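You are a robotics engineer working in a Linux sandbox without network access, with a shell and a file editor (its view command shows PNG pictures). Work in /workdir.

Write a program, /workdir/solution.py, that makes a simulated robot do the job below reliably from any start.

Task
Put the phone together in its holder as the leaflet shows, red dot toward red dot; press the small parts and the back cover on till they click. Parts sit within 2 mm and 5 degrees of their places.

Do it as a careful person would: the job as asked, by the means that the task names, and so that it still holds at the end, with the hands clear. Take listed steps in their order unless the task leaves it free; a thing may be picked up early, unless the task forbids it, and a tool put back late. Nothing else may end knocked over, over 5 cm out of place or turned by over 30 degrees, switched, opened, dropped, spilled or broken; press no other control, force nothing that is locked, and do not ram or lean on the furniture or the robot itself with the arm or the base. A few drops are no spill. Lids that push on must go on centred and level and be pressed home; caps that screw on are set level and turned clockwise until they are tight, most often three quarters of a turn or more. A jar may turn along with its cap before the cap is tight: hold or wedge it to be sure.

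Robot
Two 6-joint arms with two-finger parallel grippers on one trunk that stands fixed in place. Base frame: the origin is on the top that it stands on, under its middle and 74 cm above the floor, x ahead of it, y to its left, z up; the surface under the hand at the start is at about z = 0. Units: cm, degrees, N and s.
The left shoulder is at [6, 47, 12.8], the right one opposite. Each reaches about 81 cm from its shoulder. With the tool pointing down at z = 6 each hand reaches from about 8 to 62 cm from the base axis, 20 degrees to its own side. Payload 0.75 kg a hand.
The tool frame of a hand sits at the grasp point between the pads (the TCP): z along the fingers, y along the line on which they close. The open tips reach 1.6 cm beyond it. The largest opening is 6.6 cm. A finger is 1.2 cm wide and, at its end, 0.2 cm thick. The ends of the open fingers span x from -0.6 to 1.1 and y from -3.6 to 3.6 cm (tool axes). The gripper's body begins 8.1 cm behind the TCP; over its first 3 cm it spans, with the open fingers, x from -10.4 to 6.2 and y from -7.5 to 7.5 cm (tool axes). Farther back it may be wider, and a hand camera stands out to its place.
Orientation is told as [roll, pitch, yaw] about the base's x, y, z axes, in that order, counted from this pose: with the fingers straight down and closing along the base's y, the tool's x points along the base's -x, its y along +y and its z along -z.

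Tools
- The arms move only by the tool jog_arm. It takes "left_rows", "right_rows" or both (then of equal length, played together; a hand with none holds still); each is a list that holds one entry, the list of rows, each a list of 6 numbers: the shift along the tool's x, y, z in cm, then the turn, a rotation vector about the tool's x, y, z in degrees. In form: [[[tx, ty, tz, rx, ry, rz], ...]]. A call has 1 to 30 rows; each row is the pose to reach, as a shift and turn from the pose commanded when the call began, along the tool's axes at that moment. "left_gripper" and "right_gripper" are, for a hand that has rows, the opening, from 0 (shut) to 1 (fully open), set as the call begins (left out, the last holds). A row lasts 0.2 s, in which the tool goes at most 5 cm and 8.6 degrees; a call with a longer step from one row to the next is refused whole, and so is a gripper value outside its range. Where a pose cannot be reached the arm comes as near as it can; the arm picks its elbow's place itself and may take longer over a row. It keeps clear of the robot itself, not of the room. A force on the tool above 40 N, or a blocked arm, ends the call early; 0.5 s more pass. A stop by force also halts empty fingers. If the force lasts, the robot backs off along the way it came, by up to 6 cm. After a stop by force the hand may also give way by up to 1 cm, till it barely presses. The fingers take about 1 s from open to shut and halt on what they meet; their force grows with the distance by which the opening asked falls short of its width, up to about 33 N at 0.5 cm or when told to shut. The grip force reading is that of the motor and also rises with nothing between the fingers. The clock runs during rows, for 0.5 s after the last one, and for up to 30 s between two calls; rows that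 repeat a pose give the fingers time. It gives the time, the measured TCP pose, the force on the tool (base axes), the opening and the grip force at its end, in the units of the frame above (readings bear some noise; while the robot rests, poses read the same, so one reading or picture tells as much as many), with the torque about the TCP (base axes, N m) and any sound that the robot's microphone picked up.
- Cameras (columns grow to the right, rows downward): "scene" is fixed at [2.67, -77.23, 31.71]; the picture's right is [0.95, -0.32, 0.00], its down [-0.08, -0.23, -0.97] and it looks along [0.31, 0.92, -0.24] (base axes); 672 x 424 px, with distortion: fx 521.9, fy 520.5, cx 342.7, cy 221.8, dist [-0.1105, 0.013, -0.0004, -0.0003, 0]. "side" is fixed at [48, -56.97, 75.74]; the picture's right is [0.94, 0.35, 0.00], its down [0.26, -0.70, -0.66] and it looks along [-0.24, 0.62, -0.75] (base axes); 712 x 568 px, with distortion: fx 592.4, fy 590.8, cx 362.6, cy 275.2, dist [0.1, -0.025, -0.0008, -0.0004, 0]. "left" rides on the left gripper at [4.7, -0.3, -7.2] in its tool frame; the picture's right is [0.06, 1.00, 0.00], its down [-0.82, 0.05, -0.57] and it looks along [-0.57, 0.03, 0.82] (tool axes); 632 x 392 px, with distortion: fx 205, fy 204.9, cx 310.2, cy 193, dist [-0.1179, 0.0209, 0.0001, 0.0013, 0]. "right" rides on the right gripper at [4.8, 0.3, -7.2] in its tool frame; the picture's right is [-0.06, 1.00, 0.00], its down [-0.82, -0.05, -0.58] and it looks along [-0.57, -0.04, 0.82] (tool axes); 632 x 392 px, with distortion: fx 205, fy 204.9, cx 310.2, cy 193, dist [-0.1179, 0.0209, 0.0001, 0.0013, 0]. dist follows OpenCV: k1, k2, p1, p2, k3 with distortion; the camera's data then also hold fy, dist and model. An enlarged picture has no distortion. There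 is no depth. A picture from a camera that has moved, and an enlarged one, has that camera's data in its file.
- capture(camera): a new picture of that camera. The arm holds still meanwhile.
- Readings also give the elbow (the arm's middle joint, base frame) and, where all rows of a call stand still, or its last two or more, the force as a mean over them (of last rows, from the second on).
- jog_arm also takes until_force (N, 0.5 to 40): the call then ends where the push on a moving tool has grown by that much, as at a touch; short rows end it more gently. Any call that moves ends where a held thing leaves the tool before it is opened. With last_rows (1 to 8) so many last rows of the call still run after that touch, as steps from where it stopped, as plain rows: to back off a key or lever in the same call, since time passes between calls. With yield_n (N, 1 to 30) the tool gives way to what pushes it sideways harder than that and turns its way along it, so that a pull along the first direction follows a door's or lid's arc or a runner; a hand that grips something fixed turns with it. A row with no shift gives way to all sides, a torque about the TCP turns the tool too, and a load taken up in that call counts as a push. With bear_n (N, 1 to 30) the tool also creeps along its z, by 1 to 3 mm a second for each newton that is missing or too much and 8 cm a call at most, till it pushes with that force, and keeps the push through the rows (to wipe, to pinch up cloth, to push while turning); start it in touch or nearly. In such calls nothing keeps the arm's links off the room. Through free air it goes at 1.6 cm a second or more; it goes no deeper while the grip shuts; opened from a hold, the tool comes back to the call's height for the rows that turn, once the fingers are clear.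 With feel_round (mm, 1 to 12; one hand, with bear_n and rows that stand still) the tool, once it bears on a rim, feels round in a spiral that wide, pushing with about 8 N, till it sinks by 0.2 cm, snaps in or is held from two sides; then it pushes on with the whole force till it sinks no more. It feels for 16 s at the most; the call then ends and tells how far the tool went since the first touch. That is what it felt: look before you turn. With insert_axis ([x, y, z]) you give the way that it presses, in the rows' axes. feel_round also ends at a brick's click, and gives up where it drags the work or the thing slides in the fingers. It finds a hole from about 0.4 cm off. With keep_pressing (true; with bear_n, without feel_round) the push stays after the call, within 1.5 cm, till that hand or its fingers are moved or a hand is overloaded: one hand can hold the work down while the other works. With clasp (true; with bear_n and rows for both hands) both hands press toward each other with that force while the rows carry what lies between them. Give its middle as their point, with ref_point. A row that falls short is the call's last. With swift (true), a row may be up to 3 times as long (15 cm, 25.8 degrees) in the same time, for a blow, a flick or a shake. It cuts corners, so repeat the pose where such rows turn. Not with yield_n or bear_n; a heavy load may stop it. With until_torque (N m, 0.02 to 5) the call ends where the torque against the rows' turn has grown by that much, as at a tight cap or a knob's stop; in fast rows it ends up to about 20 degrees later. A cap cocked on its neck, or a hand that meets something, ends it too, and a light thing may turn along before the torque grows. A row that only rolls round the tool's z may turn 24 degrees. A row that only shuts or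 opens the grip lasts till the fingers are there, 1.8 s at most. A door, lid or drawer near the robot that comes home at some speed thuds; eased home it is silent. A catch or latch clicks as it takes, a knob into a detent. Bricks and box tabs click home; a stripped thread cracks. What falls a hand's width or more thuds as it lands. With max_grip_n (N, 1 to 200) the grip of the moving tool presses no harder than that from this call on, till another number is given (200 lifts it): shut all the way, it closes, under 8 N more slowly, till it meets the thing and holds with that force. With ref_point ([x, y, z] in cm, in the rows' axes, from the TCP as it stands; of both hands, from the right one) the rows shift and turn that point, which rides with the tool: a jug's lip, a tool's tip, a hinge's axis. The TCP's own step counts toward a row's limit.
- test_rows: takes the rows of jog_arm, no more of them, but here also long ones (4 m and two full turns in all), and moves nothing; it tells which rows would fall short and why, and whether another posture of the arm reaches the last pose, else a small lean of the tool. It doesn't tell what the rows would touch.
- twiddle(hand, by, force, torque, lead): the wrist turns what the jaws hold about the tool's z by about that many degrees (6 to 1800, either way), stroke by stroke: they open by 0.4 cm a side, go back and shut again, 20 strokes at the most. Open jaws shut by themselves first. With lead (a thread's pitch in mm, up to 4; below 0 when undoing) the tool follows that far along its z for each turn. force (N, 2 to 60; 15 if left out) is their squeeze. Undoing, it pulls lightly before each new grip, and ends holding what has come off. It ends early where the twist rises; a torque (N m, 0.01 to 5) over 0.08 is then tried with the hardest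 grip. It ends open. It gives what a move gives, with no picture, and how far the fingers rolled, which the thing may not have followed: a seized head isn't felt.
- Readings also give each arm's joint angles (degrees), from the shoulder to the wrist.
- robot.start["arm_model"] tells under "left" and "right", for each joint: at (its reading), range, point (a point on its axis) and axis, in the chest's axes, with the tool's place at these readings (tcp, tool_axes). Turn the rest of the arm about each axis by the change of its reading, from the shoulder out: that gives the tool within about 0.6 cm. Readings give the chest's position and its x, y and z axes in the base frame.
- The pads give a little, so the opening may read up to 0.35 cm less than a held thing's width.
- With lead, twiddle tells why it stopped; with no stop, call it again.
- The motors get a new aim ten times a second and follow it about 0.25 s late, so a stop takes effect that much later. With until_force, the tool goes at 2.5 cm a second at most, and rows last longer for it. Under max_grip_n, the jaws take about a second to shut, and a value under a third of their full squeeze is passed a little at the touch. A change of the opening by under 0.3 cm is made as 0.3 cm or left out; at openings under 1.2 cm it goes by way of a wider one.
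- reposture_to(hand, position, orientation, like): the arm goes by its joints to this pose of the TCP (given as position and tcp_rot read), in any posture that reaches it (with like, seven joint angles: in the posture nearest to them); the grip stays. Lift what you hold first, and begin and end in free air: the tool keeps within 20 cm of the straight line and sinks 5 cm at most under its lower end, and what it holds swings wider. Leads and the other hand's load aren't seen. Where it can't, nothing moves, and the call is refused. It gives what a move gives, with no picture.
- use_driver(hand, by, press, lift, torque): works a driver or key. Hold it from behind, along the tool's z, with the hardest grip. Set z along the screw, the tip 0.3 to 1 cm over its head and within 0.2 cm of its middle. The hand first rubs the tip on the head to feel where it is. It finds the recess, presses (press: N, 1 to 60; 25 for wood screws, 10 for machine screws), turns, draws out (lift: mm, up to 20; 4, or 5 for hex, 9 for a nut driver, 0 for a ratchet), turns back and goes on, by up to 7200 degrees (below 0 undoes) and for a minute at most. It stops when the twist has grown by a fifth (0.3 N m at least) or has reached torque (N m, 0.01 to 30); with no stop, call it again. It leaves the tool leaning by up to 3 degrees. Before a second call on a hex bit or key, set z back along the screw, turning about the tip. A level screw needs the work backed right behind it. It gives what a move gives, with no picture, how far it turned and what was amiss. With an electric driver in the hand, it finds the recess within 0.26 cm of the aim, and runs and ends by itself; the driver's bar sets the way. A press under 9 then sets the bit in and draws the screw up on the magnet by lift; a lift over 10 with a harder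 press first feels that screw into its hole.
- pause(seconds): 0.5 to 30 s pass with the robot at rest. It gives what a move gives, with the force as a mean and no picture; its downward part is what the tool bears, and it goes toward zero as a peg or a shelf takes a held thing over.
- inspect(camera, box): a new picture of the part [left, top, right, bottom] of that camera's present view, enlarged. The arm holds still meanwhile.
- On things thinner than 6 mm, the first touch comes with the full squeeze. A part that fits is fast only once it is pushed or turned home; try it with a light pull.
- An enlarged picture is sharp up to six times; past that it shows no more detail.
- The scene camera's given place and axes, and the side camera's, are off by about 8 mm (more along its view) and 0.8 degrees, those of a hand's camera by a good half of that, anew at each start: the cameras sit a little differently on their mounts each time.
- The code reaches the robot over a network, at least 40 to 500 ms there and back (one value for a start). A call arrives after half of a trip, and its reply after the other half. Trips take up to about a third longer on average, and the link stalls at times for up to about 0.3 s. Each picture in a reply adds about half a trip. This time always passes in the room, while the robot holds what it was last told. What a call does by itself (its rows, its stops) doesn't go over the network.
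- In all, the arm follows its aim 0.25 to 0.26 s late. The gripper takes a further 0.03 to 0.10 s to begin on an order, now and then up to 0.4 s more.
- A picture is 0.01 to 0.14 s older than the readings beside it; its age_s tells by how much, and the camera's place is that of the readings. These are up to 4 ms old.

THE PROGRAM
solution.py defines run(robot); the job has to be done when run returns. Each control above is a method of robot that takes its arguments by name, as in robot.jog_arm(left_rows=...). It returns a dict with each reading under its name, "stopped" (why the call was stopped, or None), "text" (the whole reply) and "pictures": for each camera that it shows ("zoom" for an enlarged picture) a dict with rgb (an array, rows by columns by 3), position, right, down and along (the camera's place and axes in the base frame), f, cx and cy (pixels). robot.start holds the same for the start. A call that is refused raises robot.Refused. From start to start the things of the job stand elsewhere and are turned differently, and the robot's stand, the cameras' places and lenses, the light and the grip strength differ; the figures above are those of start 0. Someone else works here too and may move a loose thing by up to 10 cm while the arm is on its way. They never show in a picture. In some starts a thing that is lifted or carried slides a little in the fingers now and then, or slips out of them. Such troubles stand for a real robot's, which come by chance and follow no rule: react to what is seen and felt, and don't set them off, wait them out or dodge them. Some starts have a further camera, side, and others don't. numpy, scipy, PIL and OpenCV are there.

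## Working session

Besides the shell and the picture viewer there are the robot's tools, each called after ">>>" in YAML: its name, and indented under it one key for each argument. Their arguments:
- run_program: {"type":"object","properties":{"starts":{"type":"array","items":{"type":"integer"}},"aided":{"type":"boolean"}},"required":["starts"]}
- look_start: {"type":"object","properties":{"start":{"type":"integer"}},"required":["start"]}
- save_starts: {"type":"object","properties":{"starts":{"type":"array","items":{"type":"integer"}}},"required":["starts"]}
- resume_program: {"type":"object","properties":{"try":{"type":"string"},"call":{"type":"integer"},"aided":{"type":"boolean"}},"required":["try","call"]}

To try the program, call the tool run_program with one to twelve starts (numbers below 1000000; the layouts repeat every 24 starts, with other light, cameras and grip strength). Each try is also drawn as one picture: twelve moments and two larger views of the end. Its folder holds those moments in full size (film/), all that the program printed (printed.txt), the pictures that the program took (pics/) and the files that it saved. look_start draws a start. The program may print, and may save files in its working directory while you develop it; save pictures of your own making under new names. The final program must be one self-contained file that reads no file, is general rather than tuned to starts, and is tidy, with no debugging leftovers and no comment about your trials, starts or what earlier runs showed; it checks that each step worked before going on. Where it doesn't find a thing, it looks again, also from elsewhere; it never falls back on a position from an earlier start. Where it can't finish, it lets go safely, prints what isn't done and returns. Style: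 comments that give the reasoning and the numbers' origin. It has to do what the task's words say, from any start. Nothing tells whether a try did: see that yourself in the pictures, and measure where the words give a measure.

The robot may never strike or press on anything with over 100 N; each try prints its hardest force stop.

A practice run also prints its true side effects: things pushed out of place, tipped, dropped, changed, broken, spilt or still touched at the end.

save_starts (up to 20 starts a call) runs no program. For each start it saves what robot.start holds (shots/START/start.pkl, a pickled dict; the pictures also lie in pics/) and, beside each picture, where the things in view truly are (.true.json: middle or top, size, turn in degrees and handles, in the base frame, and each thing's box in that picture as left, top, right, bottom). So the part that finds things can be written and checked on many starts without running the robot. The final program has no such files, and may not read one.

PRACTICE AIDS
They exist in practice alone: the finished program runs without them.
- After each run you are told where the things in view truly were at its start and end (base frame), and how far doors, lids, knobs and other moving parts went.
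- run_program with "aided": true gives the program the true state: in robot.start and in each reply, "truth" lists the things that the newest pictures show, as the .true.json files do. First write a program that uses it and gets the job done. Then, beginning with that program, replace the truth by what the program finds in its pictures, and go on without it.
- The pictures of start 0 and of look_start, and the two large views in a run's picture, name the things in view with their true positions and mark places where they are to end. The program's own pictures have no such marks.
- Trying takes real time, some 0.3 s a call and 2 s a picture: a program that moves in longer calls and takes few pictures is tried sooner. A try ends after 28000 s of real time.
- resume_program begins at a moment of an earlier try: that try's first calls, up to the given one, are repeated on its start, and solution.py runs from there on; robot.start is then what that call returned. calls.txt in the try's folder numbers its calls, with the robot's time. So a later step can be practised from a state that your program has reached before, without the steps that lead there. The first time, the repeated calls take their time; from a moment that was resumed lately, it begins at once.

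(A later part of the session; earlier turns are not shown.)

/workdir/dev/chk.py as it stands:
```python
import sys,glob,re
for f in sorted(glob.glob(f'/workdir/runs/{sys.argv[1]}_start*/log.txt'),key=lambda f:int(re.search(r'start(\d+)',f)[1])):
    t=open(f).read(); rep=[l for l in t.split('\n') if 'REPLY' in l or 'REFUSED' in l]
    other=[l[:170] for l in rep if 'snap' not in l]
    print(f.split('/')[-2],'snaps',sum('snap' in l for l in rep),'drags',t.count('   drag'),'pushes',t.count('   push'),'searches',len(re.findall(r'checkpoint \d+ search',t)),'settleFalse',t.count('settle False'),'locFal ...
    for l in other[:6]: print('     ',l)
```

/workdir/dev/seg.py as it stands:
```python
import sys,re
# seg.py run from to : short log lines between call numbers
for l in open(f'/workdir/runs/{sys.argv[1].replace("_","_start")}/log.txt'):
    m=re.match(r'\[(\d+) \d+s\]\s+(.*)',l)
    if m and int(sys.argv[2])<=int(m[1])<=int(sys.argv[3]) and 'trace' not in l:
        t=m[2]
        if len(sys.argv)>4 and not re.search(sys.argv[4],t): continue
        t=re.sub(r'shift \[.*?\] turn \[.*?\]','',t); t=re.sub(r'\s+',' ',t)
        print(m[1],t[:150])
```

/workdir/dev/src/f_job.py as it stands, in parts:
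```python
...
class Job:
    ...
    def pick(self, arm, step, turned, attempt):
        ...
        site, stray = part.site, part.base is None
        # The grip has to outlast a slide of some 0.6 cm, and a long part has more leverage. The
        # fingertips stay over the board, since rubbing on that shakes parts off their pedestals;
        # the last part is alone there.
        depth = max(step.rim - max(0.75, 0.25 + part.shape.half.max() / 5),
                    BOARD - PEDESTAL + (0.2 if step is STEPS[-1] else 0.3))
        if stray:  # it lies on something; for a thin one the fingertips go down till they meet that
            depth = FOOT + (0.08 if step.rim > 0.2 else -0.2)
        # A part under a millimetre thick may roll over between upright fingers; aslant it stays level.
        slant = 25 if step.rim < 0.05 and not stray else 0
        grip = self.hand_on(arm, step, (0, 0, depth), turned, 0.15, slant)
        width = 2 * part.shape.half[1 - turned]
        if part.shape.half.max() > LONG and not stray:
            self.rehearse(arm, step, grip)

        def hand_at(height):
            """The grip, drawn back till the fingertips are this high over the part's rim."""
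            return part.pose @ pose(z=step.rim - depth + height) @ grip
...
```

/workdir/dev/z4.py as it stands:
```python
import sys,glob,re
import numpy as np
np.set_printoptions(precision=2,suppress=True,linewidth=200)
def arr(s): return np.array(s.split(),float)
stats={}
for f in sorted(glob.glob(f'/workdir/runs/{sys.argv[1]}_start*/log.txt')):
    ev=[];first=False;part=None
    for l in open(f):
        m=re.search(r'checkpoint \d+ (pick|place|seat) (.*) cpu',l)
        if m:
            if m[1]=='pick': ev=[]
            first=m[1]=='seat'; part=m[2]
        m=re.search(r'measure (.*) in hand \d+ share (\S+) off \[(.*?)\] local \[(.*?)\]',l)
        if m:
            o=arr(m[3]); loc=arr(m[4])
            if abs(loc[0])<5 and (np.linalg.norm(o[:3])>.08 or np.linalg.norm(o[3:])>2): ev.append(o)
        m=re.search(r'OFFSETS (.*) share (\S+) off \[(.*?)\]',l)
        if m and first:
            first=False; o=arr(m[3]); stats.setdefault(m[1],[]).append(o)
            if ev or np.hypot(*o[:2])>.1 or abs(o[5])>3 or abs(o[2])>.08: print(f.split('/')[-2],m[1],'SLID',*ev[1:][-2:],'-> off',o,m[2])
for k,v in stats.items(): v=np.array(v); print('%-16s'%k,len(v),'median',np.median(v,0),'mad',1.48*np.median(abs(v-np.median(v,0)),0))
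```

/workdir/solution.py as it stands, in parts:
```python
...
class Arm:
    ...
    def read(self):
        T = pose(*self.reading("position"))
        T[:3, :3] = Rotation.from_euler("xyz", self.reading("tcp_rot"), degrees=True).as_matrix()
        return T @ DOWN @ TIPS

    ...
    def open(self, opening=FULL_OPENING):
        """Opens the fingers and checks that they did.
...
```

>>> run_program:
  starts: [115,116,117,118,119,120,121,122,123,124,125,126]

```text
start 115: the program ran to its end; ended at 1818 s after 1063 calls; force stops 0; side effects: none; picture: runs/123_start115/film.png
truly, at the start (base frame, cm): phone frame middle [17.1, 25.2, 1.8], turned -129.0 degrees; main board middle [29.1, 24.0, 1.5], turned -129.0 degrees; charging board middle [30.2, -18.9, 1.6], turned -71.0 degrees; phone battery middle [26.7, -40.5, 1.6], turned -71.0 degrees; large camera middle [24.3, 18.1, 1.6], turned -129.0 degrees; small camera middle [20.7, 13.8, 1.6], turned -129.0 degrees; loudspeaker middle [29.7, -24.8, 1.6], turned -71.0 degrees; vibration motor middle [34.2, -23.3, 1.6], turned -71.0 degrees; board shield middle [37.6, -33.3, 1.4], turned -71.0 degrees; connector strip middle [33.0, -34.8, 1.3], turned -71.0 degrees; back cover middle [22.3, -27.5, 1.5], turned -71.0 degrees; blue parts board middle [21.2, 21.9, 0.7], turned -129.0 degrees; blue parts board middle [29.3, -30.6, 0.7], turned -71.0 degrees; leaflet middle [58.0, -6.9, 13.3], turned -80.0 degrees
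truly, at the end (base frame, cm): phone frame middle [28.9, -1.5, 2.4], turned -90.0 degrees; main board middle [28.9, -6.1, 2.4], turned -90.0 degrees; charging board middle [28.8, 4.1, 2.4], turned -90.0 degrees; phone battery middle [28.9, -0.4, 2.5], turned -90.0 degrees; large camera middle [30.7, -5.1, 2.6], turned -90.0 degrees; small camera middle [30.7, -7.0, 2.6], turned -90.0 degrees; loudspeaker middle [27.4, 4.1, 2.5], turned -90.0 degrees; vibration motor middle [30.4, 4.1, 2.5], turned -89.0 degrees; board shield middle [27.3, -5.8, 2.5], turned -91.0 degrees; connector strip middle [29.2, -0.4, 2.6], turned -89.0 degrees; back cover middle [28.9, -1.5, 2.9], turned -90.0 degrees; blue parts board middle [29.3, -30.6, 0.7], turned -71.0 degrees; blue parts board middle [21.1, 22.0, 0.7], turned -130.0 degrees; leaflet middle [58.0, -6.9, 13.3], turned -80.0 degrees
frame 130
main board 212
charging board 279
large camera 369
small camera 453
shield 524
vibration motor 590
loudspeaker 740
battery 802
connector strip 968
back cover 1060

start 116: the program ran to its end; ended at 1582 s after 1109 calls; force stops 0; side effects: none; picture: runs/123_start116/film.png
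truly, at the start (base frame, cm): phone frame middle [20.5, 24.5, 1.8], turned -96.0 degrees; main board middle [31.2, 29.9, 1.5], turned -96.0 degrees; charging board middle [38.2, -16.2, 1.6], turned -100.0 degrees; phone battery middle [24.7, -33.5, 1.6], turned -100.0 degrees; large camera middle [30.3, 22.3, 1.6], turned -96.0 degrees; small camera middle [29.7, 16.8, 1.6], turned -96.0 degrees; loudspeaker middle [34.9, -21.1, 1.6], turned -100.0 degrees; vibration motor middle [39.6, -21.9, 1.6], turned -100.0 degrees; board shield middle [37.7, -32.4, 1.4], turned -100.0 degrees; connector strip middle [33.0, -31.5, 1.3], turned -100.0 degrees; back cover middle [27.2, -19.9, 1.5], turned -100.0 degrees; leaflet middle [59.0, -3.3, 13.3], turned -89.0 degrees; blue parts board middle [31.7, -26.0, 0.7], turned -100.0 degrees; blue parts board middle [25.7, 23.9, 0.7], turned -96.0 degrees
truly, at the end (base frame, cm): phone frame middle [28.9, -1.5, 2.4], turned -90.0 degrees; main board middle [28.9, -6.1, 2.4], turned -90.0 degrees; charging board middle [28.8, 4.1, 2.4], turned -90.0 degrees; phone battery middle [28.9, -0.4, 2.5], turned -90.0 degrees; large camera middle [30.7, -5.1, 2.6], turned -93.0 degrees; small camera middle [30.7, -7.0, 2.6], turned -90.0 degrees; loudspeaker middle [27.4, 4.1, 2.5], turned -90.0 degrees; vibration motor middle [30.4, 4.1, 2.5], turned -90.0 degrees; board shield middle [27.3, -5.8, 2.5], turned -89.0 degrees; connector strip middle [29.1, -0.4, 2.6], turned -90.0 degrees; back cover middle [28.9, -1.5, 2.9], turned -90.0 degrees; blue parts board middle [31.7, -26.0, 0.7], turned -100.0 degrees; blue parts board middle [25.6, 23.9, 0.7], turned -97.0 degrees; leaflet middle [59.0, -3.3, 13.3], turned -89.0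 degrees
frame 187
main board 257
charging board 308
large camera 377
small camera 473
shield 552
vibration motor 662
loudspeaker 776
battery 851
connector strip 996
back cover 1106

start 117: the program ran to its end; ended at 1558 s after 1148 calls; force stops 0; side effects: none; picture: runs/123_start117/film.png
truly, at the start (base frame, cm): phone frame middle [25.1, 20.3, 1.8], turned -67.0 degrees; main board middle [31.8, 30.3, 1.5], turned -67.0 degrees; charging board middle [34.0, -20.1, 1.6], turned -96.0 degrees; phone battery middle [21.8, -38.2, 1.6], turned -96.0 degrees; large camera middle [34.7, 23.3, 1.6], turned -67.0 degrees; small camera middle [36.9, 18.1, 1.6], turned -67.0 degrees; loudspeaker middle [31.1, -25.2, 1.6], turned -96.0 degrees; vibration motor middle [35.8, -25.7, 1.6], turned -96.0 degrees; board shield middle [34.7, -36.2, 1.4], turned -96.0 degrees; connector strip middle [29.9, -35.7, 1.3], turned -96.0 degrees; back cover middle [23.3, -24.5, 1.5], turned -96.0 degrees; blue parts board middle [28.3, -30.3, 0.7], turned -96.0 degrees; blue parts board middle [29.9, 22.4, 0.7], turned -67.0 degrees; leaflet middle [60.9, -9.6, 13.3], turned -89.0 degrees
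truly, at the end (base frame, cm): phone frame middle [28.9, -1.5, 2.4], turned -90.0 degrees; main board middle [28.9, -6.1, 2.4], turned -89.0 degrees; charging board middle [28.8, 4.1, 2.4], turned -90.0 degrees; phone battery middle [28.8, -0.5, 2.5], turned -90.0 degrees; large camera middle [30.7, -5.1, 2.6], turned -90.0 degrees; small camera middle [30.7, -7.0, 2.6], turned -89.0 degrees; loudspeaker middle [27.4, 4.1, 2.5], turned -90.0 degrees; vibration motor middle [30.4, 4.1, 2.5], turned -90.0 degrees; board shield middle [27.3, -5.8, 2.5], turned -89.0 degrees; connector strip middle [29.1, -0.4, 2.6], turned -89.0 degrees; back cover middle [28.9, -1.5, 2.9], turned -90.0 degrees; blue parts board middle [28.2, -30.3, 0.7], turned -96.0 degrees; blue parts board middle [29.8, 22.4, 0.7], turned -67.0 degrees; leaflet middle [60.9, -9.6, 13.3], turned -89.0 degrees
Trying again, since the left arm was stopped: stopped in row 7 (left hand): the held thing left the tool; the commanded pose is now the measured one.
frame 172
main board 229
charging board 302
large camera 379
small camera 497
shield 585
vibration motor 662
loudspeaker 797
battery 850
Trying again, since the right arm was stopped: stopped in row 4 (right hand): the held thing left the tool; the commanded pose is now the measured one.
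Trying again, since the right arm was stopped: stopped in row 4 (right hand): the held thing left the tool; the commanded pose is now the measured one.
connector strip 1040
back cover 1145

start 118: the program ran to its end; ended at 1362 s after 1074 calls; force stops 0; side effects: none; picture: runs/123_start118/film.png
truly, at the start (base frame, cm): phone frame middle [28.8, 31.9, 1.8], turned -88.0 degrees; main board middle [38.5, 38.9, 1.5], turned -88.0 degrees; charging board middle [25.9, -8.0, 1.6], turned -78.0 degrees; phone battery middle [20.0, -29.1, 1.6], turned -78.0 degrees; large camera middle [38.9, 31.4, 1.6], turned -88.0 degrees; small camera middle [39.1, 25.8, 1.6], turned -88.0 degrees; loudspeaker middle [24.7, -13.7, 1.6], turned -78.0 degrees; vibration motor middle [29.4, -12.7, 1.6], turned -78.0 degrees; board shield middle [31.6, -23.1, 1.4], turned -78.0 degrees; connector strip middle [26.9, -24.1, 1.3], turned -78.0 degrees; back cover middle [17.1, -15.6, 1.5], turned -78.0 degrees; blue parts board middle [23.7, -19.5, 0.7], turned -78.0 degrees; blue parts board middle [34.0, 32.1, 0.7], turned -88.0 degrees; leaflet middle [60.2, -4.1, 13.3], turned -90.0 degrees
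truly, at the end (base frame, cm): phone frame middle [28.9, 8.5, 2.4], turned -90.0 degrees; main board middle [28.8, 3.9, 2.4], turned -90.0 degrees; charging board middle [28.8, 14.2, 2.4], turned -90.0 degrees; phone battery middle [28.8, 9.6, 2.5], turned -90.0 degrees; large camera middle [30.7, 4.9, 2.6], turned -90.0 degrees; small camera middle [30.7, 3.0, 2.6], turned -92.0 degrees; loudspeaker middle [27.4, 14.1, 2.5], turned -90.0 degrees; vibration motor middle [30.4, 14.1, 2.5], turned -90.0 degrees; board shield middle [27.2, 4.2, 2.5], turned -91.0 degrees; connector strip middle [29.1, 9.6, 2.6], turned -90.0 degrees; back cover middle [28.9, 8.5, 2.9], turned -90.0 degrees; blue parts board middle [34.0, 32.1, 0.7], turned -88.0 degrees; blue parts board middle [23.5, -19.5, 0.7], turned -78.0 degrees; leaflet middle [60.2, -4.1, 13.3], turned -90.0 degrees
frame 121
main board 190
charging board 248
large camera 366
small camera 470
shield 543
vibration motor 613
loudspeaker 683
battery 794
connector strip 921
back cover 1071

start 119: the program ran to its end; ended at 1320 s after 1075 calls; force stops 0; side effects: none; picture: runs/123_start119/film.png
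truly, at the start (base frame, cm): phone frame middle [24.8, 21.9, 1.8], turned -82.0 degrees; main board middle [33.8, 29.8, 1.5], turned -82.0 degrees; charging board middle [37.8, -13.4, 1.6], turned -84.0 degrees; phone battery middle [29.7, -33.8, 1.6], turned -84.0 degrees; large camera middle [34.8, 22.2, 1.6], turned -82.0 degrees; small camera middle [35.5, 16.7, 1.6], turned -82.0 degrees; loudspeaker middle [36.0, -19.0, 1.6], turned -84.0 degrees; vibration motor middle [40.7, -18.5, 1.6], turned -84.0 degrees; board shield middle [41.9, -29.1, 1.4], turned -84.0 degrees; connector strip middle [37.1, -29.6, 1.3], turned -84.0 degrees; back cover middle [28.2, -20.1, 1.5], turned -84.0 degrees; blue parts board middle [29.9, 22.6, 0.7], turned -82.0 degrees; leaflet middle [60.1, -2.6, 13.3], turned -82.0 degrees; blue parts board middle [34.3, -24.7, 0.7], turned -84.0 degrees
truly, at the end (base frame, cm): phone frame middle [28.9, -1.5, 2.4], turned -90.0 degrees; main board middle [28.8, -6.1, 2.4], turned -90.0 degrees; charging board middle [28.8, 4.1, 2.4], turned -90.0 degrees; phone battery middle [28.9, -0.4, 2.5], turned -90.0 degrees; large camera middle [30.7, -5.1, 2.6], turned -90.0 degrees; small camera middle [30.7, -7.0, 2.6], turned -89.0 degrees; loudspeaker middle [27.4, 4.1, 2.5], turned -91.0 degrees; vibration motor middle [30.4, 4.1, 2.5], turned -90.0 degrees; board shield middle [27.2, -5.8, 2.5], turned -90.0 degrees; connector strip middle [29.1, -0.4, 2.6], turned -90.0 degrees; back cover middle [28.9, -1.5, 2.9], turned -90.0 degrees; blue parts board middle [34.3, -24.7, 0.7], turned -84.0 degrees; blue parts board middle [29.8, 22.6, 0.7], turned -83.0 degrees; leaflet middle [60.1, -2.6, 13.3], turned -82.0 degrees
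frame 145
main board 279
charging board 332
large camera 407
small camera 475
shield 560
vibration motor 683
loudspeaker 768
battery 843
connector strip 976
back cover 1072

start 120: the program ran to its end; ended at 1435 s after 1032 calls; force stops 0; side effects: none; picture: runs/123_start120/film.png
truly, at the start (base frame, cm): phone frame middle [28.1, 29.3, 1.8], turned -79.0 degrees; main board middle [36.6, 37.7, 1.5], turned -79.0 degrees; charging board middle [33.8, -10.2, 1.6], turned -84.0 degrees; phone battery middle [25.6, -30.5, 1.6], turned -84.0 degrees; large camera middle [38.1, 30.3, 1.6], turned -79.0 degrees; small camera middle [39.1, 24.8, 1.6], turned -79.0 degrees; loudspeaker middle [32.0, -15.8, 1.6], turned -84.0 degrees; vibration motor middle [36.8, -15.3, 1.6], turned -84.0 degrees; board shield middle [37.8, -25.9, 1.4], turned -84.0 degrees; connector strip middle [33.0, -26.3, 1.3], turned -84.0 degrees; back cover middle [24.2, -16.8, 1.5], turned -84.0 degrees; blue parts board middle [30.3, -21.4, 0.7], turned -84.0 degrees; blue parts board middle [33.2, 30.4, 0.7], turned -79.0 degrees; leaflet middle [62.0, 4.0, 13.3], turned -87.0 degrees
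truly, at the end (base frame, cm): phone frame middle [28.9, 8.5, 2.4], turned -90.0 degrees; main board middle [28.8, 3.9, 2.4], turned -90.0 degrees; charging board middle [28.8, 14.1, 2.4], turned -90.0 degrees; phone battery middle [28.8, 9.5, 2.5], turned -90.0 degrees; large camera middle [30.7, 4.9, 2.6], turned -90.0 degrees; small camera middle [30.7, 3.0, 2.6], turned -90.0 degrees; loudspeaker middle [27.4, 14.1, 2.5], turned -90.0 degrees; vibration motor middle [30.4, 14.1, 2.5], turned -90.0 degrees; board shield middle [27.2, 4.2, 2.5], turned -92.0 degrees; connector strip middle [29.1, 9.6, 2.6], turned -90.0 degrees; back cover middle [28.9, 8.5, 2.9], turned -90.0 degrees; blue parts board middle [33.2, 30.4, 0.7], turned -79.0 degrees; blue parts board middle [30.1, -21.4, 0.7], turned -84.0 degrees; leaflet middle [62.0, 4.0, 13.3], turned -87.0 degrees
frame 182
Trying again, since the left arm was stopped: stopped in row 4 (left hand): the held thing left the tool; the commanded pose is now the measured one.
main board 267
charging board 335
large camera 418
small camera 495
shield 567
vibration motor 639
loudspeaker 718
battery 771
connector strip 919
back cover 1030

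start 121: the program ran to its end; ended at 1275 s after 1069 calls; force stops 0; side effects: none; picture: runs/123_start121/film.png
truly, at the start (base frame, cm): phone frame middle [19.6, 24.6, 1.8], turned -57.0 degrees; main board middle [24.4, 35.6, 1.5], turned -57.0 degrees; charging board middle [40.3, -18.6, 1.6], turned -101.0 degrees; phone battery middle [26.7, -35.9, 1.6], turned -101.0 degrees; large camera middle [28.6, 29.2, 1.6], turned -57.0 degrees; small camera middle [31.6, 24.5, 1.6], turned -57.0 degrees; loudspeaker middle [36.9, -23.5, 1.6], turned -101.0 degrees; vibration motor middle [41.7, -24.4, 1.6], turned -101.0 degrees; board shield middle [39.7, -34.8, 1.4], turned -101.0 degrees; connector strip middle [35.0, -33.9, 1.3], turned -101.0 degrees; back cover middle [29.2, -22.3, 1.5], turned -101.0 degrees; blue parts board middle [33.8, -28.4, 0.7], turned -101.0 degrees; blue parts board middle [24.0, 27.4, 0.7], turned -57.0 degrees; leaflet middle [61.9, -7.0, 13.3], turned -86.0 degrees
truly, at the end (base frame, cm): phone frame middle [28.9, -1.5, 2.4], turned -90.0 degrees; main board middle [28.9, -6.2, 2.4], turned -90.0 degrees; charging board middle [28.8, 4.1, 2.4], turned -90.0 degrees; phone battery middle [28.8, -0.5, 2.5], turned -90.0 degrees; large camera middle [30.7, -5.2, 2.6], turned -90.0 degrees; small camera middle [30.7, -7.1, 2.6], turned -90.0 degrees; loudspeaker middle [27.4, 4.0, 2.5], turned -90.0 degrees; vibration motor middle [30.4, 4.0, 2.5], turned -90.0 degrees; board shield middle [27.3, -5.8, 2.5], turned -90.0 degrees; connector strip middle [29.2, -0.5, 2.6], turned -90.0 degrees; back cover middle [28.9, -1.5, 2.9], turned -90.0 degrees; blue parts board middle [33.7, -28.4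, 0.7], turned -101.0 degrees; blue parts board middle [23.9, 27.4, 0.7], turned -57.0 degrees; leaflet middle [61.9, -7.0, 13.3], turned -86.0 degrees
frame 186
main board 263
charging board 316
large camera 401
small camera 489
shield 565
vibration motor 641
loudspeaker 746
battery 802
connector strip 939
back cover 1066

start 122: the program ran to its end; ended at 1232 s after 948 calls; force stops 0; side effects: none; picture: runs/123_start122/film.png
truly, at the start (base frame, cm): phone frame middle [26.2, 28.5, 1.8], turned -114.0 degrees; main board middle [38.0, 30.5, 1.5], turned -114.0 degrees; charging board middle [33.2, -15.9, 1.6], turned -115.0 degrees; phone battery middle [15.8, -29.3, 1.6], turned -115.0 degrees; large camera middle [35.0, 23.6, 1.6], turned -114.0 degrees; small camera middle [32.7, 18.5, 1.6], turned -114.0 degrees; loudspeaker middle [28.8, -19.8, 1.6], turned -115.0 degrees; vibration motor middle [33.2, -21.8, 1.6], turned -115.0 degrees; board shield middle [28.7, -31.5, 1.4], turned -115.0 degrees; connector strip middle [24.4, -29.5, 1.3], turned -115.0 degrees; back cover middle [21.6, -16.8, 1.5], turned -115.0 degrees; blue parts board middle [24.5, -23.8, 0.7], turned -115.0 degrees; leaflet middle [58.3, 12.5, 13.3], turned -95.0 degrees; blue parts board middle [31.0, 26.4, 0.7], turned -114.0 degrees
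truly, at the end (base frame, cm): phone frame middle [28.9, 3.5, 2.4], turned -90.0 degrees; main board middle [28.8, -1.2, 2.4], turned -90.0 degrees; charging board middle [28.8, 9.1, 2.4], turned -90.0 degrees; phone battery middle [28.8, 4.5, 2.5], turned -90.0 degrees; large camera middle [30.7, -0.2, 2.6], turned -90.0 degrees; small camera middle [30.7, -2.1, 2.6], turned -90.0 degrees; loudspeaker middle [27.4, 9.1, 2.5], turned -90.0 degrees; vibration motor middle [30.4, 9.1, 2.5], turned -90.0 degrees; board shield middle [27.2, -0.8, 2.5], turned -91.0 degrees; connector strip middle [29.1, 4.5, 2.6], turned -89.0 degrees; back cover middle [28.9, 3.5, 2.9], turned -90.0 degrees; blue parts board middle [31.0, 26.4, 0.7], turned -114.0 degrees; blue parts board middle [24.4, -23.8, 0.7], turned -115.0 degrees; leaflet middle [58.3, 12.5, 13.3], turned -95.0 degrees
frame 127
main board 179
charging board 291
large camera 364
small camera 436
shield 512
vibration motor 584
loudspeaker 662
battery 714
connector strip 838
back cover 945

start 123: the program ran to its end; ended at 2041 s after 1241 calls; force stops 0; side effects: none; picture: runs/123_start123/film.png
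truly, at the start (base frame, cm): phone frame middle [28.8, 25.7, 1.8], turned -73.0 degrees; main board middle [36.4, 34.9, 1.5], turned -73.0 degrees; charging board middle [41.7, -21.5, 1.6], turned -99.0 degrees; phone battery middle [28.8, -39.2, 1.6], turned -99.0 degrees; large camera middle [38.6, 27.7, 1.6], turned -73.0 degrees; small camera middle [40.3, 22.3, 1.6], turned -73.0 degrees; loudspeaker middle [38.6, -26.5, 1.6], turned -99.0 degrees; vibration motor middle [43.3, -27.2, 1.6], turned -99.0 degrees; board shield middle [41.7, -37.7, 1.4], turned -99.0 degrees; connector strip middle [37.0, -37.0, 1.3], turned -99.0 degrees; back cover middle [30.8, -25.5, 1.5], turned -99.0 degrees; blue parts board middle [35.6, -31.5, 0.7], turned -99.0 degrees; leaflet middle [59.8, -0.4, 13.3], turned -91.0 degrees; blue parts board middle [33.7, 27.2, 0.7], turned -73.0 degrees
truly, at the end (base frame, cm): phone frame middle [28.9, -1.5, 2.4], turned -90.0 degrees; main board middle [28.8, -6.2, 2.4], turned -90.0 degrees; charging board middle [28.8, 4.1, 2.4], turned -90.0 degrees; phone battery middle [28.8, -0.4, 2.5], turned -90.0 degrees; large camera middle [30.7, -5.2, 2.6], turned -90.0 degrees; small camera middle [30.7, -7.1, 2.6], turned -90.0 degrees; loudspeaker middle [27.4, 4.1, 2.5], turned -91.0 degrees; vibration motor middle [30.4, 4.1, 2.5], turned -90.0 degrees; board shield middle [27.2, -5.8, 2.5], turned -90.0 degrees; connector strip middle [29.1, -0.5, 2.6], turned -89.0 degrees; back cover middle [28.9, -1.5, 2.9], turned -90.0 degrees; blue parts board middle [35.5, -31.5, 0.7], turned -99.0 degrees; blue parts board middle [33.7, 27.2, 0.7], turned -73.0 degrees; leaflet middle [59.8, -0.4, 13.3], turned -91.0 degrees
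frame 142
main board 234
charging board 424
large camera 549
small camera 639
shield 724
vibration motor 850
loudspeaker 940
battery 1002
connector strip 1124
back cover 1238

start 124: the program ran to its end; ended at 1319 s after 1018 calls; force stops 0; side effects: none; picture: runs/123_start124/film.png
truly, at the start (base frame, cm): phone frame middle [18.9, 24.5, 1.8], turned -72.0 degrees; main board middle [26.4, 33.8, 1.5], turned -72.0 degrees; charging board middle [34.7, -18.6, 1.6], turned -102.0 degrees; phone battery middle [20.8, -35.6, 1.6], turned -102.0 degrees; large camera middle [28.7, 26.6, 1.6], turned -72.0 degrees; small camera middle [30.4, 21.3, 1.6], turned -72.0 degrees; loudspeaker middle [31.3, -23.4, 1.6], turned -102.0 degrees; vibration motor middle [36.0, -24.4, 1.6], turned -102.0 degrees; board shield middle [33.8, -34.8, 1.4], turned -102.0 degrees; connector strip middle [29.1, -33.8, 1.3], turned -102.0 degrees; back cover middle [23.6, -22.1, 1.5], turned -102.0 degrees; blue parts board middle [28.0, -28.3, 0.7], turned -102.0 degrees; blue parts board middle [23.8, 26.1, 0.7], turned -72.0 degrees; leaflet middle [57.8, -11.7, 13.3], turned -100.0 degrees
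truly, at the end (base frame, cm): phone frame middle [28.9, -1.5, 2.4], turned -90.0 degrees; main board middle [28.8, -6.1, 2.4], turned -90.0 degrees; charging board middle [28.8, 4.1, 2.4], turned -90.0 degrees; phone battery middle [28.8, -0.4, 2.5], turned -90.0 degrees; large camera middle [30.7, -5.1, 2.6], turned -89.0 degrees; small camera middle [30.7, -7.0, 2.6], turned -90.0 degrees; loudspeaker middle [27.4, 4.1, 2.5], turned -90.0 degrees; vibration motor middle [30.4, 4.1, 2.5], turned -90.0 degrees; board shield middle [27.2, -5.8, 2.5], turned -90.0 degrees; connector strip middle [29.1, -0.4, 2.6], turned -90.0 degrees; back cover middle [28.9, -1.5, 2.9], turned -90.0 degrees; blue parts board middle [28.0, -28.3, 0.7], turned -102.0 degrees; blue parts board middle [23.8, 26.1, 0.7], turned -72.0 degrees; leaflet middle [57.8, -11.7, 13.3], turned -100.0 degrees
frame 135
main board 237
charging board 287
large camera 395
small camera 470
shield 554
vibration motor 625
loudspeaker 711
battery 779
connector strip 909
back cover 1015

start 125: the program ran to its end; ended at 1429 s after 1058 calls; force stops 0; side effects: none; picture: runs/123_start125/film.png
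truly, at the start (base frame, cm): phone frame middle [22.7, 25.7, 1.8], turned -90.0 degrees; main board middle [32.6, 32.3, 1.5], turned -90.0 degrees; charging board middle [24.7, -13.7, 1.6], turned -108.0 degrees; phone battery middle [8.9, -28.9, 1.6], turned -108.0 degrees; large camera middle [32.7, 24.7, 1.6], turned -90.0 degrees; small camera middle [32.7, 19.1, 1.6], turned -90.0 degrees; loudspeaker middle [20.7, -18.0, 1.6], turned -108.0 degrees; vibration motor middle [25.3, -19.5, 1.6], turned -108.0 degrees; board shield middle [22.0, -29.6, 1.4], turned -108.0 degrees; connector strip middle [17.4, -28.1, 1.3], turned -108.0 degrees; back cover middle [13.3, -15.8, 1.5], turned -108.0 degrees; leaflet middle [52.9, -9.7, 13.3], turned -83.0 degrees; blue parts board middle [16.9, -22.5, 0.7], turned -108.0 degrees; blue parts board middle [27.9, 25.7, 0.7], turned -90.0 degrees
truly, at the end (base frame, cm): phone frame middle [23.9, 3.5, 2.4], turned -90.0 degrees; main board middle [23.9, -1.1, 2.4], turned -90.0 degrees; charging board middle [23.8, 9.1, 2.4], turned -90.0 degrees; phone battery middle [23.9, 4.5, 2.5], turned -90.0 degrees; large camera middle [25.7, -0.1, 2.6], turned -90.0 degrees; small camera middle [25.7, -2.0, 2.6], turned -90.0 degrees; loudspeaker middle [22.4, 9.0, 2.5], turned -90.0 degrees; vibration motor middle [25.4, 9.0, 2.5], turned -90.0 degrees; board shield middle [22.3, -0.8, 2.5], turned -90.0 degrees; connector strip middle [24.1, 4.6, 2.6], turned -89.0 degrees; back cover middle [23.9, 3.5, 2.9], turned -90.0 degrees; blue parts board middle [27.9, 25.7, 0.7], turned -90.0 degrees; blue parts board middle [16.9, -22.4, 0.7], turned -108.0 degrees; leaflet middle [52.9, -9.7, 13.3], turned -83.0 degrees
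frame 129
main board 211
charging board 332
large camera 412
small camera 476
shield 562
vibration motor 630
loudspeaker 724
battery 825
connector strip 940
back cover 1055

start 126: the program ran to its end; ended at 1503 s after 1258 calls; force stops 0; side effects: none; picture: runs/123_start126/film.png
truly, at the start (base frame, cm): phone frame middle [26.7, 29.3, 1.8], turned -103.0 degrees; main board middle [37.9, 33.5, 1.5], turned -103.0 degrees; charging board middle [27.6, -16.0, 1.6], turned -61.0 degrees; phone battery middle [28.0, -37.9, 1.6], turned -61.0 degrees; large camera middle [36.2, 26.1, 1.6], turned -103.0 degrees; small camera middle [35.0, 20.6, 1.6], turned -103.0 degrees; loudspeaker middle [28.1, -21.9, 1.6], turned -61.0 degrees; vibration motor middle [32.3, -19.6, 1.6], turned -61.0 degrees; board shield middle [37.4, -28.9, 1.4], turned -61.0 degrees; connector strip middle [33.2, -31.2, 1.3], turned -61.0 degrees; back cover middle [21.4, -25.8, 1.5], turned -61.0 degrees; leaflet middle [55.7, 4.7, 13.3], turned -89.0 degrees; blue parts board middle [28.8, -27.7, 0.7], turned -61.0 degrees; blue parts board middle [31.8, 28.1, 0.7], turned -103.0 degrees
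truly, at the end (base frame, cm): phone frame middle [28.9, 3.5, 2.4], turned -90.0 degrees; main board middle [28.8, -1.1, 2.4], turned -90.0 degrees; charging board middle [28.8, 9.1, 2.4], turned -90.0 degrees; phone battery middle [28.9, 4.6, 2.5], turned -90.0 degrees; large camera middle [30.7, -0.2, 2.6], turned -91.0 degrees; small camera middle [30.7, -2.1, 2.6], turned -90.0 degrees; loudspeaker middle [27.4, 9.1, 2.5], turned -90.0 degrees; vibration motor middle [30.4, 9.1, 2.5], turned -90.0 degrees; board shield middle [27.2, -0.8, 2.5], turned -91.0 degrees; connector strip middle [29.1, 4.5, 2.6], turned -90.0 degrees; back cover middle [28.9, 3.5, 2.9], turned -90.0 degrees; blue parts board middle [31.7, 28.2, 0.7], turned -103.0 degrees; blue parts board middle [28.6, -27.8, 0.7], turned -61.0 degrees; leaflet middle [55.7, 4.7, 13.3], turned -89.0 degrees
frame 150
main board 211
charging board 354
large camera 479
small camera 578
shield 654
vibration motor 750
loudspeaker 847
battery 924
Trying again, since the connector strip was not caught squarely.
connector strip 1101
back cover 1255
```

```bash
cd /workdir/dev; python3 chk.py 123; python3 z4.py 123 | grep -i -e strip -e SLID | cut -c1-220; python3 z4.py 110 | grep -i 'strip.*median'; python3 seg.py 123_117 850 1000 'grip|PRINT|checkpoint|measure|OFFS|REPLY'; echo; python3 seg.py 123_126 924 1000 'grip|PRINT|checkpoint|measure|OFFS|REPLY'
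```

```text
123_start115 snaps 7 drags 0 pushes 7 searches 0 settleFalse 0 locFalse 4
123_start116 snaps 7 drags 0 pushes 7 searches 0 settleFalse 0 locFalse 4
123_start117 snaps 7 drags 0 pushes 7 searches 3 settleFalse 0 locFalse 4
      [73 104s]    REPLY jog_arm stopped in row 7 (left hand): the held thing left the tool; the commanded pose is now the measured one ['stopped in row 7 (left hand): the held
      [882 1168s]    REPLY jog_arm stopped in row 4 (right hand): the held thing left the tool; the commanded pose is now the measured one ['stopped in row 4 (right hand): the 
      [914 1207s]    REPLY jog_arm stopped in row 4 (right hand): the held thing left the tool; the commanded pose is now the measured one ['stopped in row 4 (right hand): the 
123_start118 snaps 7 drags 0 pushes 7 searches 0 settleFalse 4 locFalse 4
123_start119 snaps 7 drags 0 pushes 7 searches 0 settleFalse 0 locFalse 4
123_start120 snaps 7 drags 0 pushes 7 searches 1 settleFalse 0 locFalse 4
      [207 274s]    REPLY jog_arm stopped in row 4 (left hand): the held thing left the tool; the commanded pose is now the measured one ['stopped in row 4 (left hand): the hel
123_start121 snaps 7 drags 0 pushes 7 searches 0 settleFalse 0 locFalse 4
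123_start122 snaps 7 drags 0 pushes 7 searches 0 settleFalse 0 locFalse 4
123_start123 snaps 7 drags 0 pushes 7 searches 0 settleFalse 1 locFalse 4
123_start124 snaps 7 drags 0 pushes 7 searches 0 settleFalse 0 locFalse 4
123_start125 snaps 7 drags 1 pushes 7 searches 0 settleFalse 0 locFalse 4
123_start126 snaps 7 drags 0 pushes 7 searches 0 settleFalse 0 locFalse 4
123_start116 connector strip SLID [ 0.03 -0.    0.16 12.94  0.46 -0.12] -> off [-0.01 -0.02 -0.    0.09  0.13 -0.1 ] 0.98
123_start117 shield SLID [ 0.    0.01 -0.28  0.01 -0.16 -0.03] -> off [ 0.01  0.    0.02  0.41 -0.04 -0.04] 1.00
123_start118 loudspeaker SLID [ 0.03  0.23  0.03  0.54  0.19 -0.17] -> off [-0.01  0.01  0.    0.01 -0.14 -0.46] 1.00
123_start118 connector strip SLID -> off [-0.1  -0.03  0.   -0.02  0.11 -0.23] 0.98
123_start120 frame SLID [-0.    0.   -0.27  0.1  -0.12 -0.06] -> off [ 0.03 -0.04 -0.01  0.11 -0.03 -0.02] 0.97
123_start120 charging board SLID [ 0.08 -0.   -0.18 -0.08  0.84  0.66] -> off [ 0.03 -0.01  0.    0.1   0.13  0.14] 0.84
123_start120 small camera SLID [-0.01  0.   -0.16 -0.26  0.02  0.03] -> off [-0.01  0.01  0.   -0.02 -0.05 -0.01] 1.00
123_start120 connector strip SLID -> off [-0.03  0.11 -0.   -0.04  0.12  0.04] 0.96
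123_start122 loudspeaker SLID [ 0.01 -0.01 -0.11 -0.2   1.7  -0.05] -> off [ 0.01  0.    0.    0.    0.02 -0.18] 0.96
123_start122 battery SLID [ 0.    0.   -0.85  0.21  0.38 -0.18] -> off [-0.02  0.01  0.   -0.67 -0.12  0.04] 1.00
123_start122 connector strip SLID [-0.07 -0.02  0.12 -7.32  0.09  0.13] -> off [ 0.02 -0.03 -0.   -0.16  0.14  0.13] 0.95
123_start124 connector strip SLID [-0.11 -0.01  0.09 -3.81  0.27  0.08] -> off [ 0.03 -0.01 -0.01  0.01  0.1   0.04] 0.98
123_start125 charging board SLID -> off [0.01 0.1  0.31 5.81 0.17 0.03] 0.91
123_start125 small camera SLID [ 0.    0.19 -0.02 -2.07  1.23 -0.21] -> off [-0.    0.01  0.    0.03 -0.08  0.17] 1.00
connector strip  12 median [ 0.03 -0.03  0.    0.    0.11  0.03] mad [0.01 0.01 0.   0.04 0.04 0.1 ]
connector strip  12 median [ 0.01 -0.03  0.   -0.03  0.11 -0.08] mad [0.02 0.02 0.   0.04 0.04 0.18]
850 measure battery in frame 177 share 1.00 off [-0.01 -0. 0. -0.32 -0.05 -0.45] local [-1.12 -0. 0.26]
850 OFFSETS battery share 1.00 off [-0.01 -0. 0. -0.32 -0.05 -0.45]
850 !! PRINT battery 850
850 == checkpoint 850 pick connector strip cpu 13
855 measure connector strip in right 179 share 1.00 off [ 0.02 -0.02 0. 0. 0. -0.31] local [5.22 2.18 1.4 ]
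875 grip (7,) {} 0.92 7.2
880 measure connector strip in hand 183 share 0.97 off [ 0. -0. 0.04 9.5 0.19 0. ] local [-0.19 -0.09 -0.49]
880 measure connector strip in hand 184 share 0.97 off [ 0. -0. 0.04 9.49 0.19 0. ] local [-0.19 -0.09 -0.49]
880 == checkpoint 880 place connector strip cpu 14
882 REPLY jog_arm stopped in row 4 (right hand): the held thing left the tool; the commanded pose is now the measured one ['stopped in row 4 (right hand):
882 !! PRINT Trying again, since the right arm was stopped: stopped in row 4 (right hand): the held thing left the tool; the commanded pose is now the mea
883 == checkpoint 883 search connector strip cpu 14
884 grip () {} 6.56 0.1
888 measure connector strip in hand 185 share 1.00 off [-0.01 0.1 0.58 -0.05 -0.02 0.51] local [ 33.69 -31.87 0.78]
888 measure connector strip in hand 186 share 1.00 off [ 0.01 -0.1 0.58 0.05 0.02 0.51] local [ 33.69 -31.87 0.78]
888 == checkpoint 888 pick connector strip cpu 15
908 grip (7,) {} 0.92 18.4
913 measure connector strip in hand 191 share 1.00 off [ 0. -0. -0. -0.01 0.22 0.02] local [-0.02 -0.01 -0.22]
913 == checkpoint 913 place connector strip cpu 15
914 REPLY jog_arm stopped in row 4 (right hand): the held thing left the tool; the commanded pose is now the measured one ['stopped in row 4 (right hand):
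914 !! PRINT Trying again, since the right arm was stopped: stopped in row 4 (right hand): the held thing left the tool; the commanded pose is now the mea
915 == checkpoint 915 search connector strip cpu 15
916 grip () {} 6.6 0.1
920 measure connector strip in hand 192 share 1.00 off [-0.05 0.01 0.46 -0.04 0.09 0.84] local [ 33.21 -32.3 0.66]
920 measure connector strip in hand 193 share 1.00 off [ 0.05 -0.01 0.46 0.04 -0.09 0.84] local [ 33.21 -32.3 0.66]
920 == checkpoint 920 pick connector strip cpu 16
946 grip (7,) {} 0.88 20.5
951 measure connector strip in hand 198 share 1.00 off [-0. -0. -0. 0.04 0.07 0.02] local [ 0. -0.01 -0.28]
951 == checkpoint 951 place connector strip cpu 16
957 measure connector strip in hand 200 share 0.95 off [ 0.01 -0. -0. 0.02 0.03 0.04] local [-0.01 -0.01 -0.28]
960 measure connector strip in hand 201 share 0.92 off [ 0.01 -0. -0. 0.02 -0.03 0. ] local [-0.01 -0.01 -0.28]
964 measure connector strip in hand 203 share 0.94 off [ 0.01 -0. -0. 0.04 0.03 0.04] local [-0.01 -0.01 -0.28]
980 measure connector strip in hand 205 share 0.97 off [ 0.01 0. -0. 0.04 -0.01 -0.01] local [-0.01 -0.01 -0.28]
983 measure connector strip in hand 207 share 0.97 off [ 0.01 -0. -0. 0.02 0.13 -0. ] local [-0.01 -0.01 -0.28]
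984 grip (2.38,) {} 2.4 0.0
986 grip () {} 6.6 0.1
986 == checkpoint 986 seat connector strip cpu 16
988 measure connector strip in frame 210 share 0.97 off [ 0.01 -0.04 -0. -0. 0.14 0.07] local [-1.08 0.25 0.78]
988 OFFSETS connector strip share 0.97 off [ 0.01 -0.04 -0. -0. 0.14 0.07]
996 grip () {} 0.0 14.5

924 measure battery in frame 179 share 1.00 off [ 0.01 0.03 0. -0.82 -0.14 0.02] local [-1.09 0.03 0.26]
924 OFFSETS battery share 1.00 off [ 0.01 0.03 0. -0.82 -0.14 0.02]
924 !! PRINT battery 924
924 == checkpoint 924 pick connector strip cpu 14
929 measure connector strip in right 181 share 1.00 off [ 0.01 -0.02 -0. -0. -0. -0.23] local [5.21 2.18 1.4 ]
949 grip (7,) {} 0.86 16.3
949 !! PRINT Trying again, since the connector strip was not caught squarely.
951 grip (1.6600000000000001,) {} 1.66 0.1
952 == checkpoint 952 pick connector strip cpu 14
956 measure connector strip in right 185 share 1.00 off [-0. -0. 0. 0. 0. -0.25] local [5.2 2.18 1.4 ]
973 grip (7,) {} 0.92 12.1
978 measure connector strip in hand 189 share 1.00 off [-0.01 0. 0. 0.1 0.08 -0.01] local [-0.25 -0.01 -0.52]
978 == checkpoint 978 place connector strip cpu 15
984 measure connector strip in hand 191 share 1.00 off [ 0. 0. -0.01 0.08 0.03 0.02] local [-0.26 -0. -0.51]
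987 measure connector strip in hand 192 share 0.99 off [ 0.01 0. -0.01 0.08 -0. 0.02] local [-0.26 -0. -0.52]
990 measure connector strip in hand 194 share 0.95 off [ 0.01 0. -0. 0.07 -0.05 0.02] local [-0.27 -0.01 -0.52]
```

```bash
cd /workdir/dev; grep -n -B1 -A1 'settle False' ../runs/123_start118/log.txt | cut -c1-330; grep 'checkpoint' ../runs/123_start118/log.txt | tail -12; echo; grep -A1 'settle False' ../runs/123_start123/log.txt | cut -c1-500;  python3 seg.py 123_120 780 860 'grip|PRINT|checkpoint|measure|OFFS|REPLY|settle'
```

```text
397-[725 886s]   look right holder 168 share 0.64 shift [ 0.37 -0.45 -0.11] turn [ 0.71 -0.94  2.27] z 3.26 | fram 0.82 [ 0  0 -1] | main 0.75 [-2 -1  1] | char 0.31 [0 0 0]
398:[741 910s]   settle False 16 calls [0.03 0.07 0.35] {'lane': 0.05} z 3.09 miss [-0.02  0.03  0.13] [-0.1  0.1 -0.1] F [1.3, 1.4, 3.5]
399-[741 910s]         trace i(-4 -1 17) r(-2 1 12) p(-2 2 11) r(-5 3 8) r(-4 3 9) r(-3 4 8) r(-3 5 9) r(-2 5 9) r(-3 1 10) p(-6 -1 11) r(-5 -1 11) r(-9 -10 15) r(-1 1 11) p(0 0 10) r(-3 -1 13) p(-3 -1 13) r(-1 2 13)
--
401-[743 911s]   look right holder 170 share 0.63 shift [ 0.41 -0.49 -0.12] turn [ 0.7  -0.96  2.28] z 3.20 | fram 0.76 [-2  3  0] | main 0.77 [-2 -1 -1] | char 0.21 [ 0 -1  1]
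402:[757 937s]   settle False 14 calls [0.03 0.07 0.35] {'lane': 0.05} z 3.09 miss [-0.06 -0.05  0.14] [ 0.2 -0.  -0.1] F [-2.7, -5.2, -0.4]
403-[757 937s]         trace i(0 -4 11) p(2 -6 8) r(4 -2 9) p(4 2 13) r(4 2 13) p(4 0 13) r(3 0 13) p(4 0 12) r(3 0 10) p(4 -8 12) r(9 -3 12) r(9 -3 10) r(9 -3 13) r(11 4 18) r(-5 -4 14)
--
405-[759 938s]   look right holder 172 share 0.61 shift [ 0.39 -0.51 -0.13] turn [ 0.71 -0.97  2.28] z 3.23 | fram 0.82 [-1  5  1] | main 0.67 [-2 -1 -1] | char 0.17 [ 0 -1  0]
406:[773 955s]   settle False 14 calls [0.03 0.07 0.35] {'lane': 0.05} z 3.09 miss [0.03 0.03 0.12] [-0.  -0.2  0.2] F [-0.8, -2.4, 1.9]
407-[773 955s]         trace i(-11 -6 13) r(-12 -7 10) r(-10 0 14) r(-3 10 14) r(-4 -11 14) r(0 -4 12) p(1 -7 10) r(5 3 13) r(5 4 10) r(0 -6 14) r(5 6 10) r(6 6 12) r(5 6 12) r(2 3 12) p(2 3 12)
--
409-[774 955s]   look right holder 174 share 0.66 shift [ 0.4  -0.49 -0.12] turn [ 0.7  -0.97  2.26] z 3.22 | fram 0.71 [1 3 1] | main 0.82 [-2  0  0] | char 0.08 [ 1 -1  0]
410:[787 980s]   settle False 13 calls [0.03 0.07 0.35] {'lane': 0.05} z 3.09 miss [ 0.03 -0.04  0.12] [ 0.   0.1 -0.1] F [-1.8, -3.2, 1.0]
411-[787 980s]         trace i(5 7 12) r(0 0 12) p(-3 -4 12) r(0 3 11) p(0 5 12) r(0 3 12) p(-5 -13 11) r(-2 7 17) r(-6 -11 11) r(1 -2 10) p(1 -2 11) r(2 -3 10) p(3 -3 11) r(2 -3 11)
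[640 791s] == checkpoint 640 place loudspeaker cpu 10
[662 816s] == checkpoint 662 seat loudspeaker cpu 10
[683 844s] == checkpoint 683 pick battery cpu 10
[711 872s] == checkpoint 711 place battery cpu 11
[792 986s] == checkpoint 792 seat battery cpu 11
[794 987s] == checkpoint 794 pick connector strip cpu 12
[819 1012s] == checkpoint 819 place connector strip cpu 12
[858 1051s] == checkpoint 858 seat connector strip cpu 12
[921 1167s] == checkpoint 921 pick back cover cpu 15
[978 1254s] == checkpoint 978 place back cover cpu 16
[1044 1321s] == checkpoint 1044 seat back cover cpu 16
[1071 1356s] == checkpoint 1071 end cpu 17

[392 611s]   settle False 120 calls [0.03 0.07 0.39] {'lane': 0.05} z 3.00 miss [-0.03  0.06  0.03] [ 0.  -0.4  0.1] F [1.8, 1.5, 0.3]
[392 611s]         trace i(0 -4 48) p(4 10 56) r(0 -1 27) p(-9 -23 -14) r(4 -2 -10) r(4 -2 -10) r(2 -7 -9) r(2 -7 -7) r(0 -10 -3) r(4 5 -7) r(0 -5 -8) r(6 7 -8) r(1 -5 -4) r(8 9 0) r(7 5 -7) r(6 5 -8) r(-10 0 -2) r(-16 -10 0) r(-9 7 0) r(-13 -1 3) r(8 7 1) r(8 8 0) r(0 -9 10) r(5 2 -5) r(4 0 -9) p(6 7 -4) r(-2 -8 -9) r(6 3 -5) r(8 8 -3) r(0 -2 -5) r(-9 12 2) r(-6 16 1) r(-3 -16 -5) r(2 -5 -1) r(4 0 1) r(7 0 2) r(7 2 2) r(-1 -12 0) r(4 -4 2) r(-9 0 3) r(-10 1 -2) r(-3 11 -2) r(-8 -4 -1) r(-2 12 0
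783 settle True 4 calls [0.1 0.15] {} z 2.14 miss [ 0.06 -0.05 0.06] [-0. 0.1 0. ] F [-1.5, 0.4, 1.2]
787 settle True 2 calls [0.12 0.15] {} z 1.44 miss [0.07 0.08 0.06] [-0.1 -0.1 0.4] F [0.4, 0.8, 1.9]
789 settle True 2 calls [0.1 0.06] {'lane': None} z 0.91 miss [ 0.09 -0.03 0.01] [-0.2 0.1 0.4] F [-0.4, 0.5, 1.5]
791 grip (7,) {} 0.96 5.3
796 measure connector strip in hand 179 share 0.91 off [-0.01 -0. -0. 0.05 0.07 0.01] local [-0.2 0. -0.52]
796 == checkpoint 796 place connector strip cpu 15
802 measure connector strip in hand 181 share 0.92 off [-0.01 -0. -0.01 0.05 0.18 0.02] local [-0.2 0. -0.51]
805 measure connector strip in hand 182 share 0.91 off [ 0. 0. -0.01 0.05 0.13 -0. ] local [-0.21 -0. -0.51]
807 settle True 2 calls [0.1 0.15] {} z 3.32 miss [0. 0.01 0.02] [-0. 0.1 0.2] F [-0.8, -0.6, 1.0]
809 measure connector strip in hand 184 share 0.92 off [ 0.01 -0. -0.01 0.07 0.02 0.01] local [-0.21 -0. -0.52]
825 settle True 16 calls [0.03 0.07 0.26] {'lane': 0.05} z 3.02 miss [-0.01 -0.01 -0.02] [0.1 0.1 0.1] F [1.0, 1.6, -0.4]
827 measure connector strip in hand 186 share 0.90 off [ 0.01 -0. -0. 0.07 0.08 -0.02] local [-0.21 -0. -0.52]
847 settle True 20 calls [0.03 0.07 0.26] {'lane': 0.05} z 3.02 miss [0.01 0.02 0.02] [-0. -0.1 0. ] F [0.6, 1.6, 0.9]
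849 measure connector strip in hand 188 share 0.89 off [ 0.01 0. -0. 0.06 0.1 -0.05] local [-0.21 -0. -0.52]
850 grip (2.46,) {} 2.46 0.1
852 grip () {} 6.58 0.1
852 == checkpoint 852 seat connector strip cpu 15
854 measure connector strip in frame 191 share 0.96 off [-0.03 0.11 -0. -0.04 0.12 0.04] local [-1.12 0.4 0.78]
854 OFFSETS connector strip share 0.96 off [-0.03 0.11 -0. -0.04 0.12 0.04]
```

```bash
cd /workdir/dev; python3 - <<'E'
p='src/f_job.py'; s=open(p).read()
s=s.replace('''        # A part under a millimetre thick may roll over between upright fingers; aslant it stays level.
''','''        # A part under a millimetre thick tends to roll between the fingers, less so if they are aslant.
''')
open(p,'w').write(s)
E
python3 mk3.py; awk 'length>110' /workdir/solution.py; grep -n -i -E 'trial|start [0-9]|run [0-9]|debug|todo|earlier|open\(.*[\x27"]|pickle|truth' /workdir/solution.py; sed -n 1,45p /workdir/solution.py; python3 -m pyflakes /workdir/solution.py 2>&1 | head
```

```text
"""Puts the phone together in its holder, part by part in the leaflet's order.

The arms' readings are off by millimetres and degrees, and the pockets leave half a millimetre. So
all places come from the hand cameras: outlines of the holder, the boards and the parts are fitted
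to enlarged pictures, which gives the hand's true pose and that of the part in its fingers.

Each part is picked from its board, let go just over its place and looked at again. One that hangs
on an edge is drawn in, one with a catch is pressed till that is heard, and one that is not where
it should be is searched for and picked up anew.
"""

import copy
import re
from dataclasses import dataclass

import cv2
import numpy as np
from scipy.spatial.transform import Rotation

inv = np.linalg.inv


# ---------------------------------------------------------------- poses (4 x 4, cm, degrees)

def pose(x=0.0, y=0.0, z=0.0, yaw=0.0):
    """A level pose."""
    return twist([x, y, z, 0, 0, yaw])


def twist(v):
    """The pose of a shift (cm) and a rotation vector (degrees)."""
    T = np.eye(4)
    T[:3, :3] = cv2.Rodrigues(np.radians(np.asarray(v[3:], float)))[0]
    T[:3, 3] = v[:3]
    return T


def untwist(T):
    return np.r_[T[:3, 3], Rotation.from_matrix(T[:3, :3]).as_rotvec(degrees=True)]


def frame_of(position, axes):
    """A pose from a place and three axes, which the readings give rounded."""
    T = np.eye(4)
    T[:3, :3] = Rotation.from_matrix(np.array(axes, float).T).as_matrix()
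python3.13: No module named pyflakes
```

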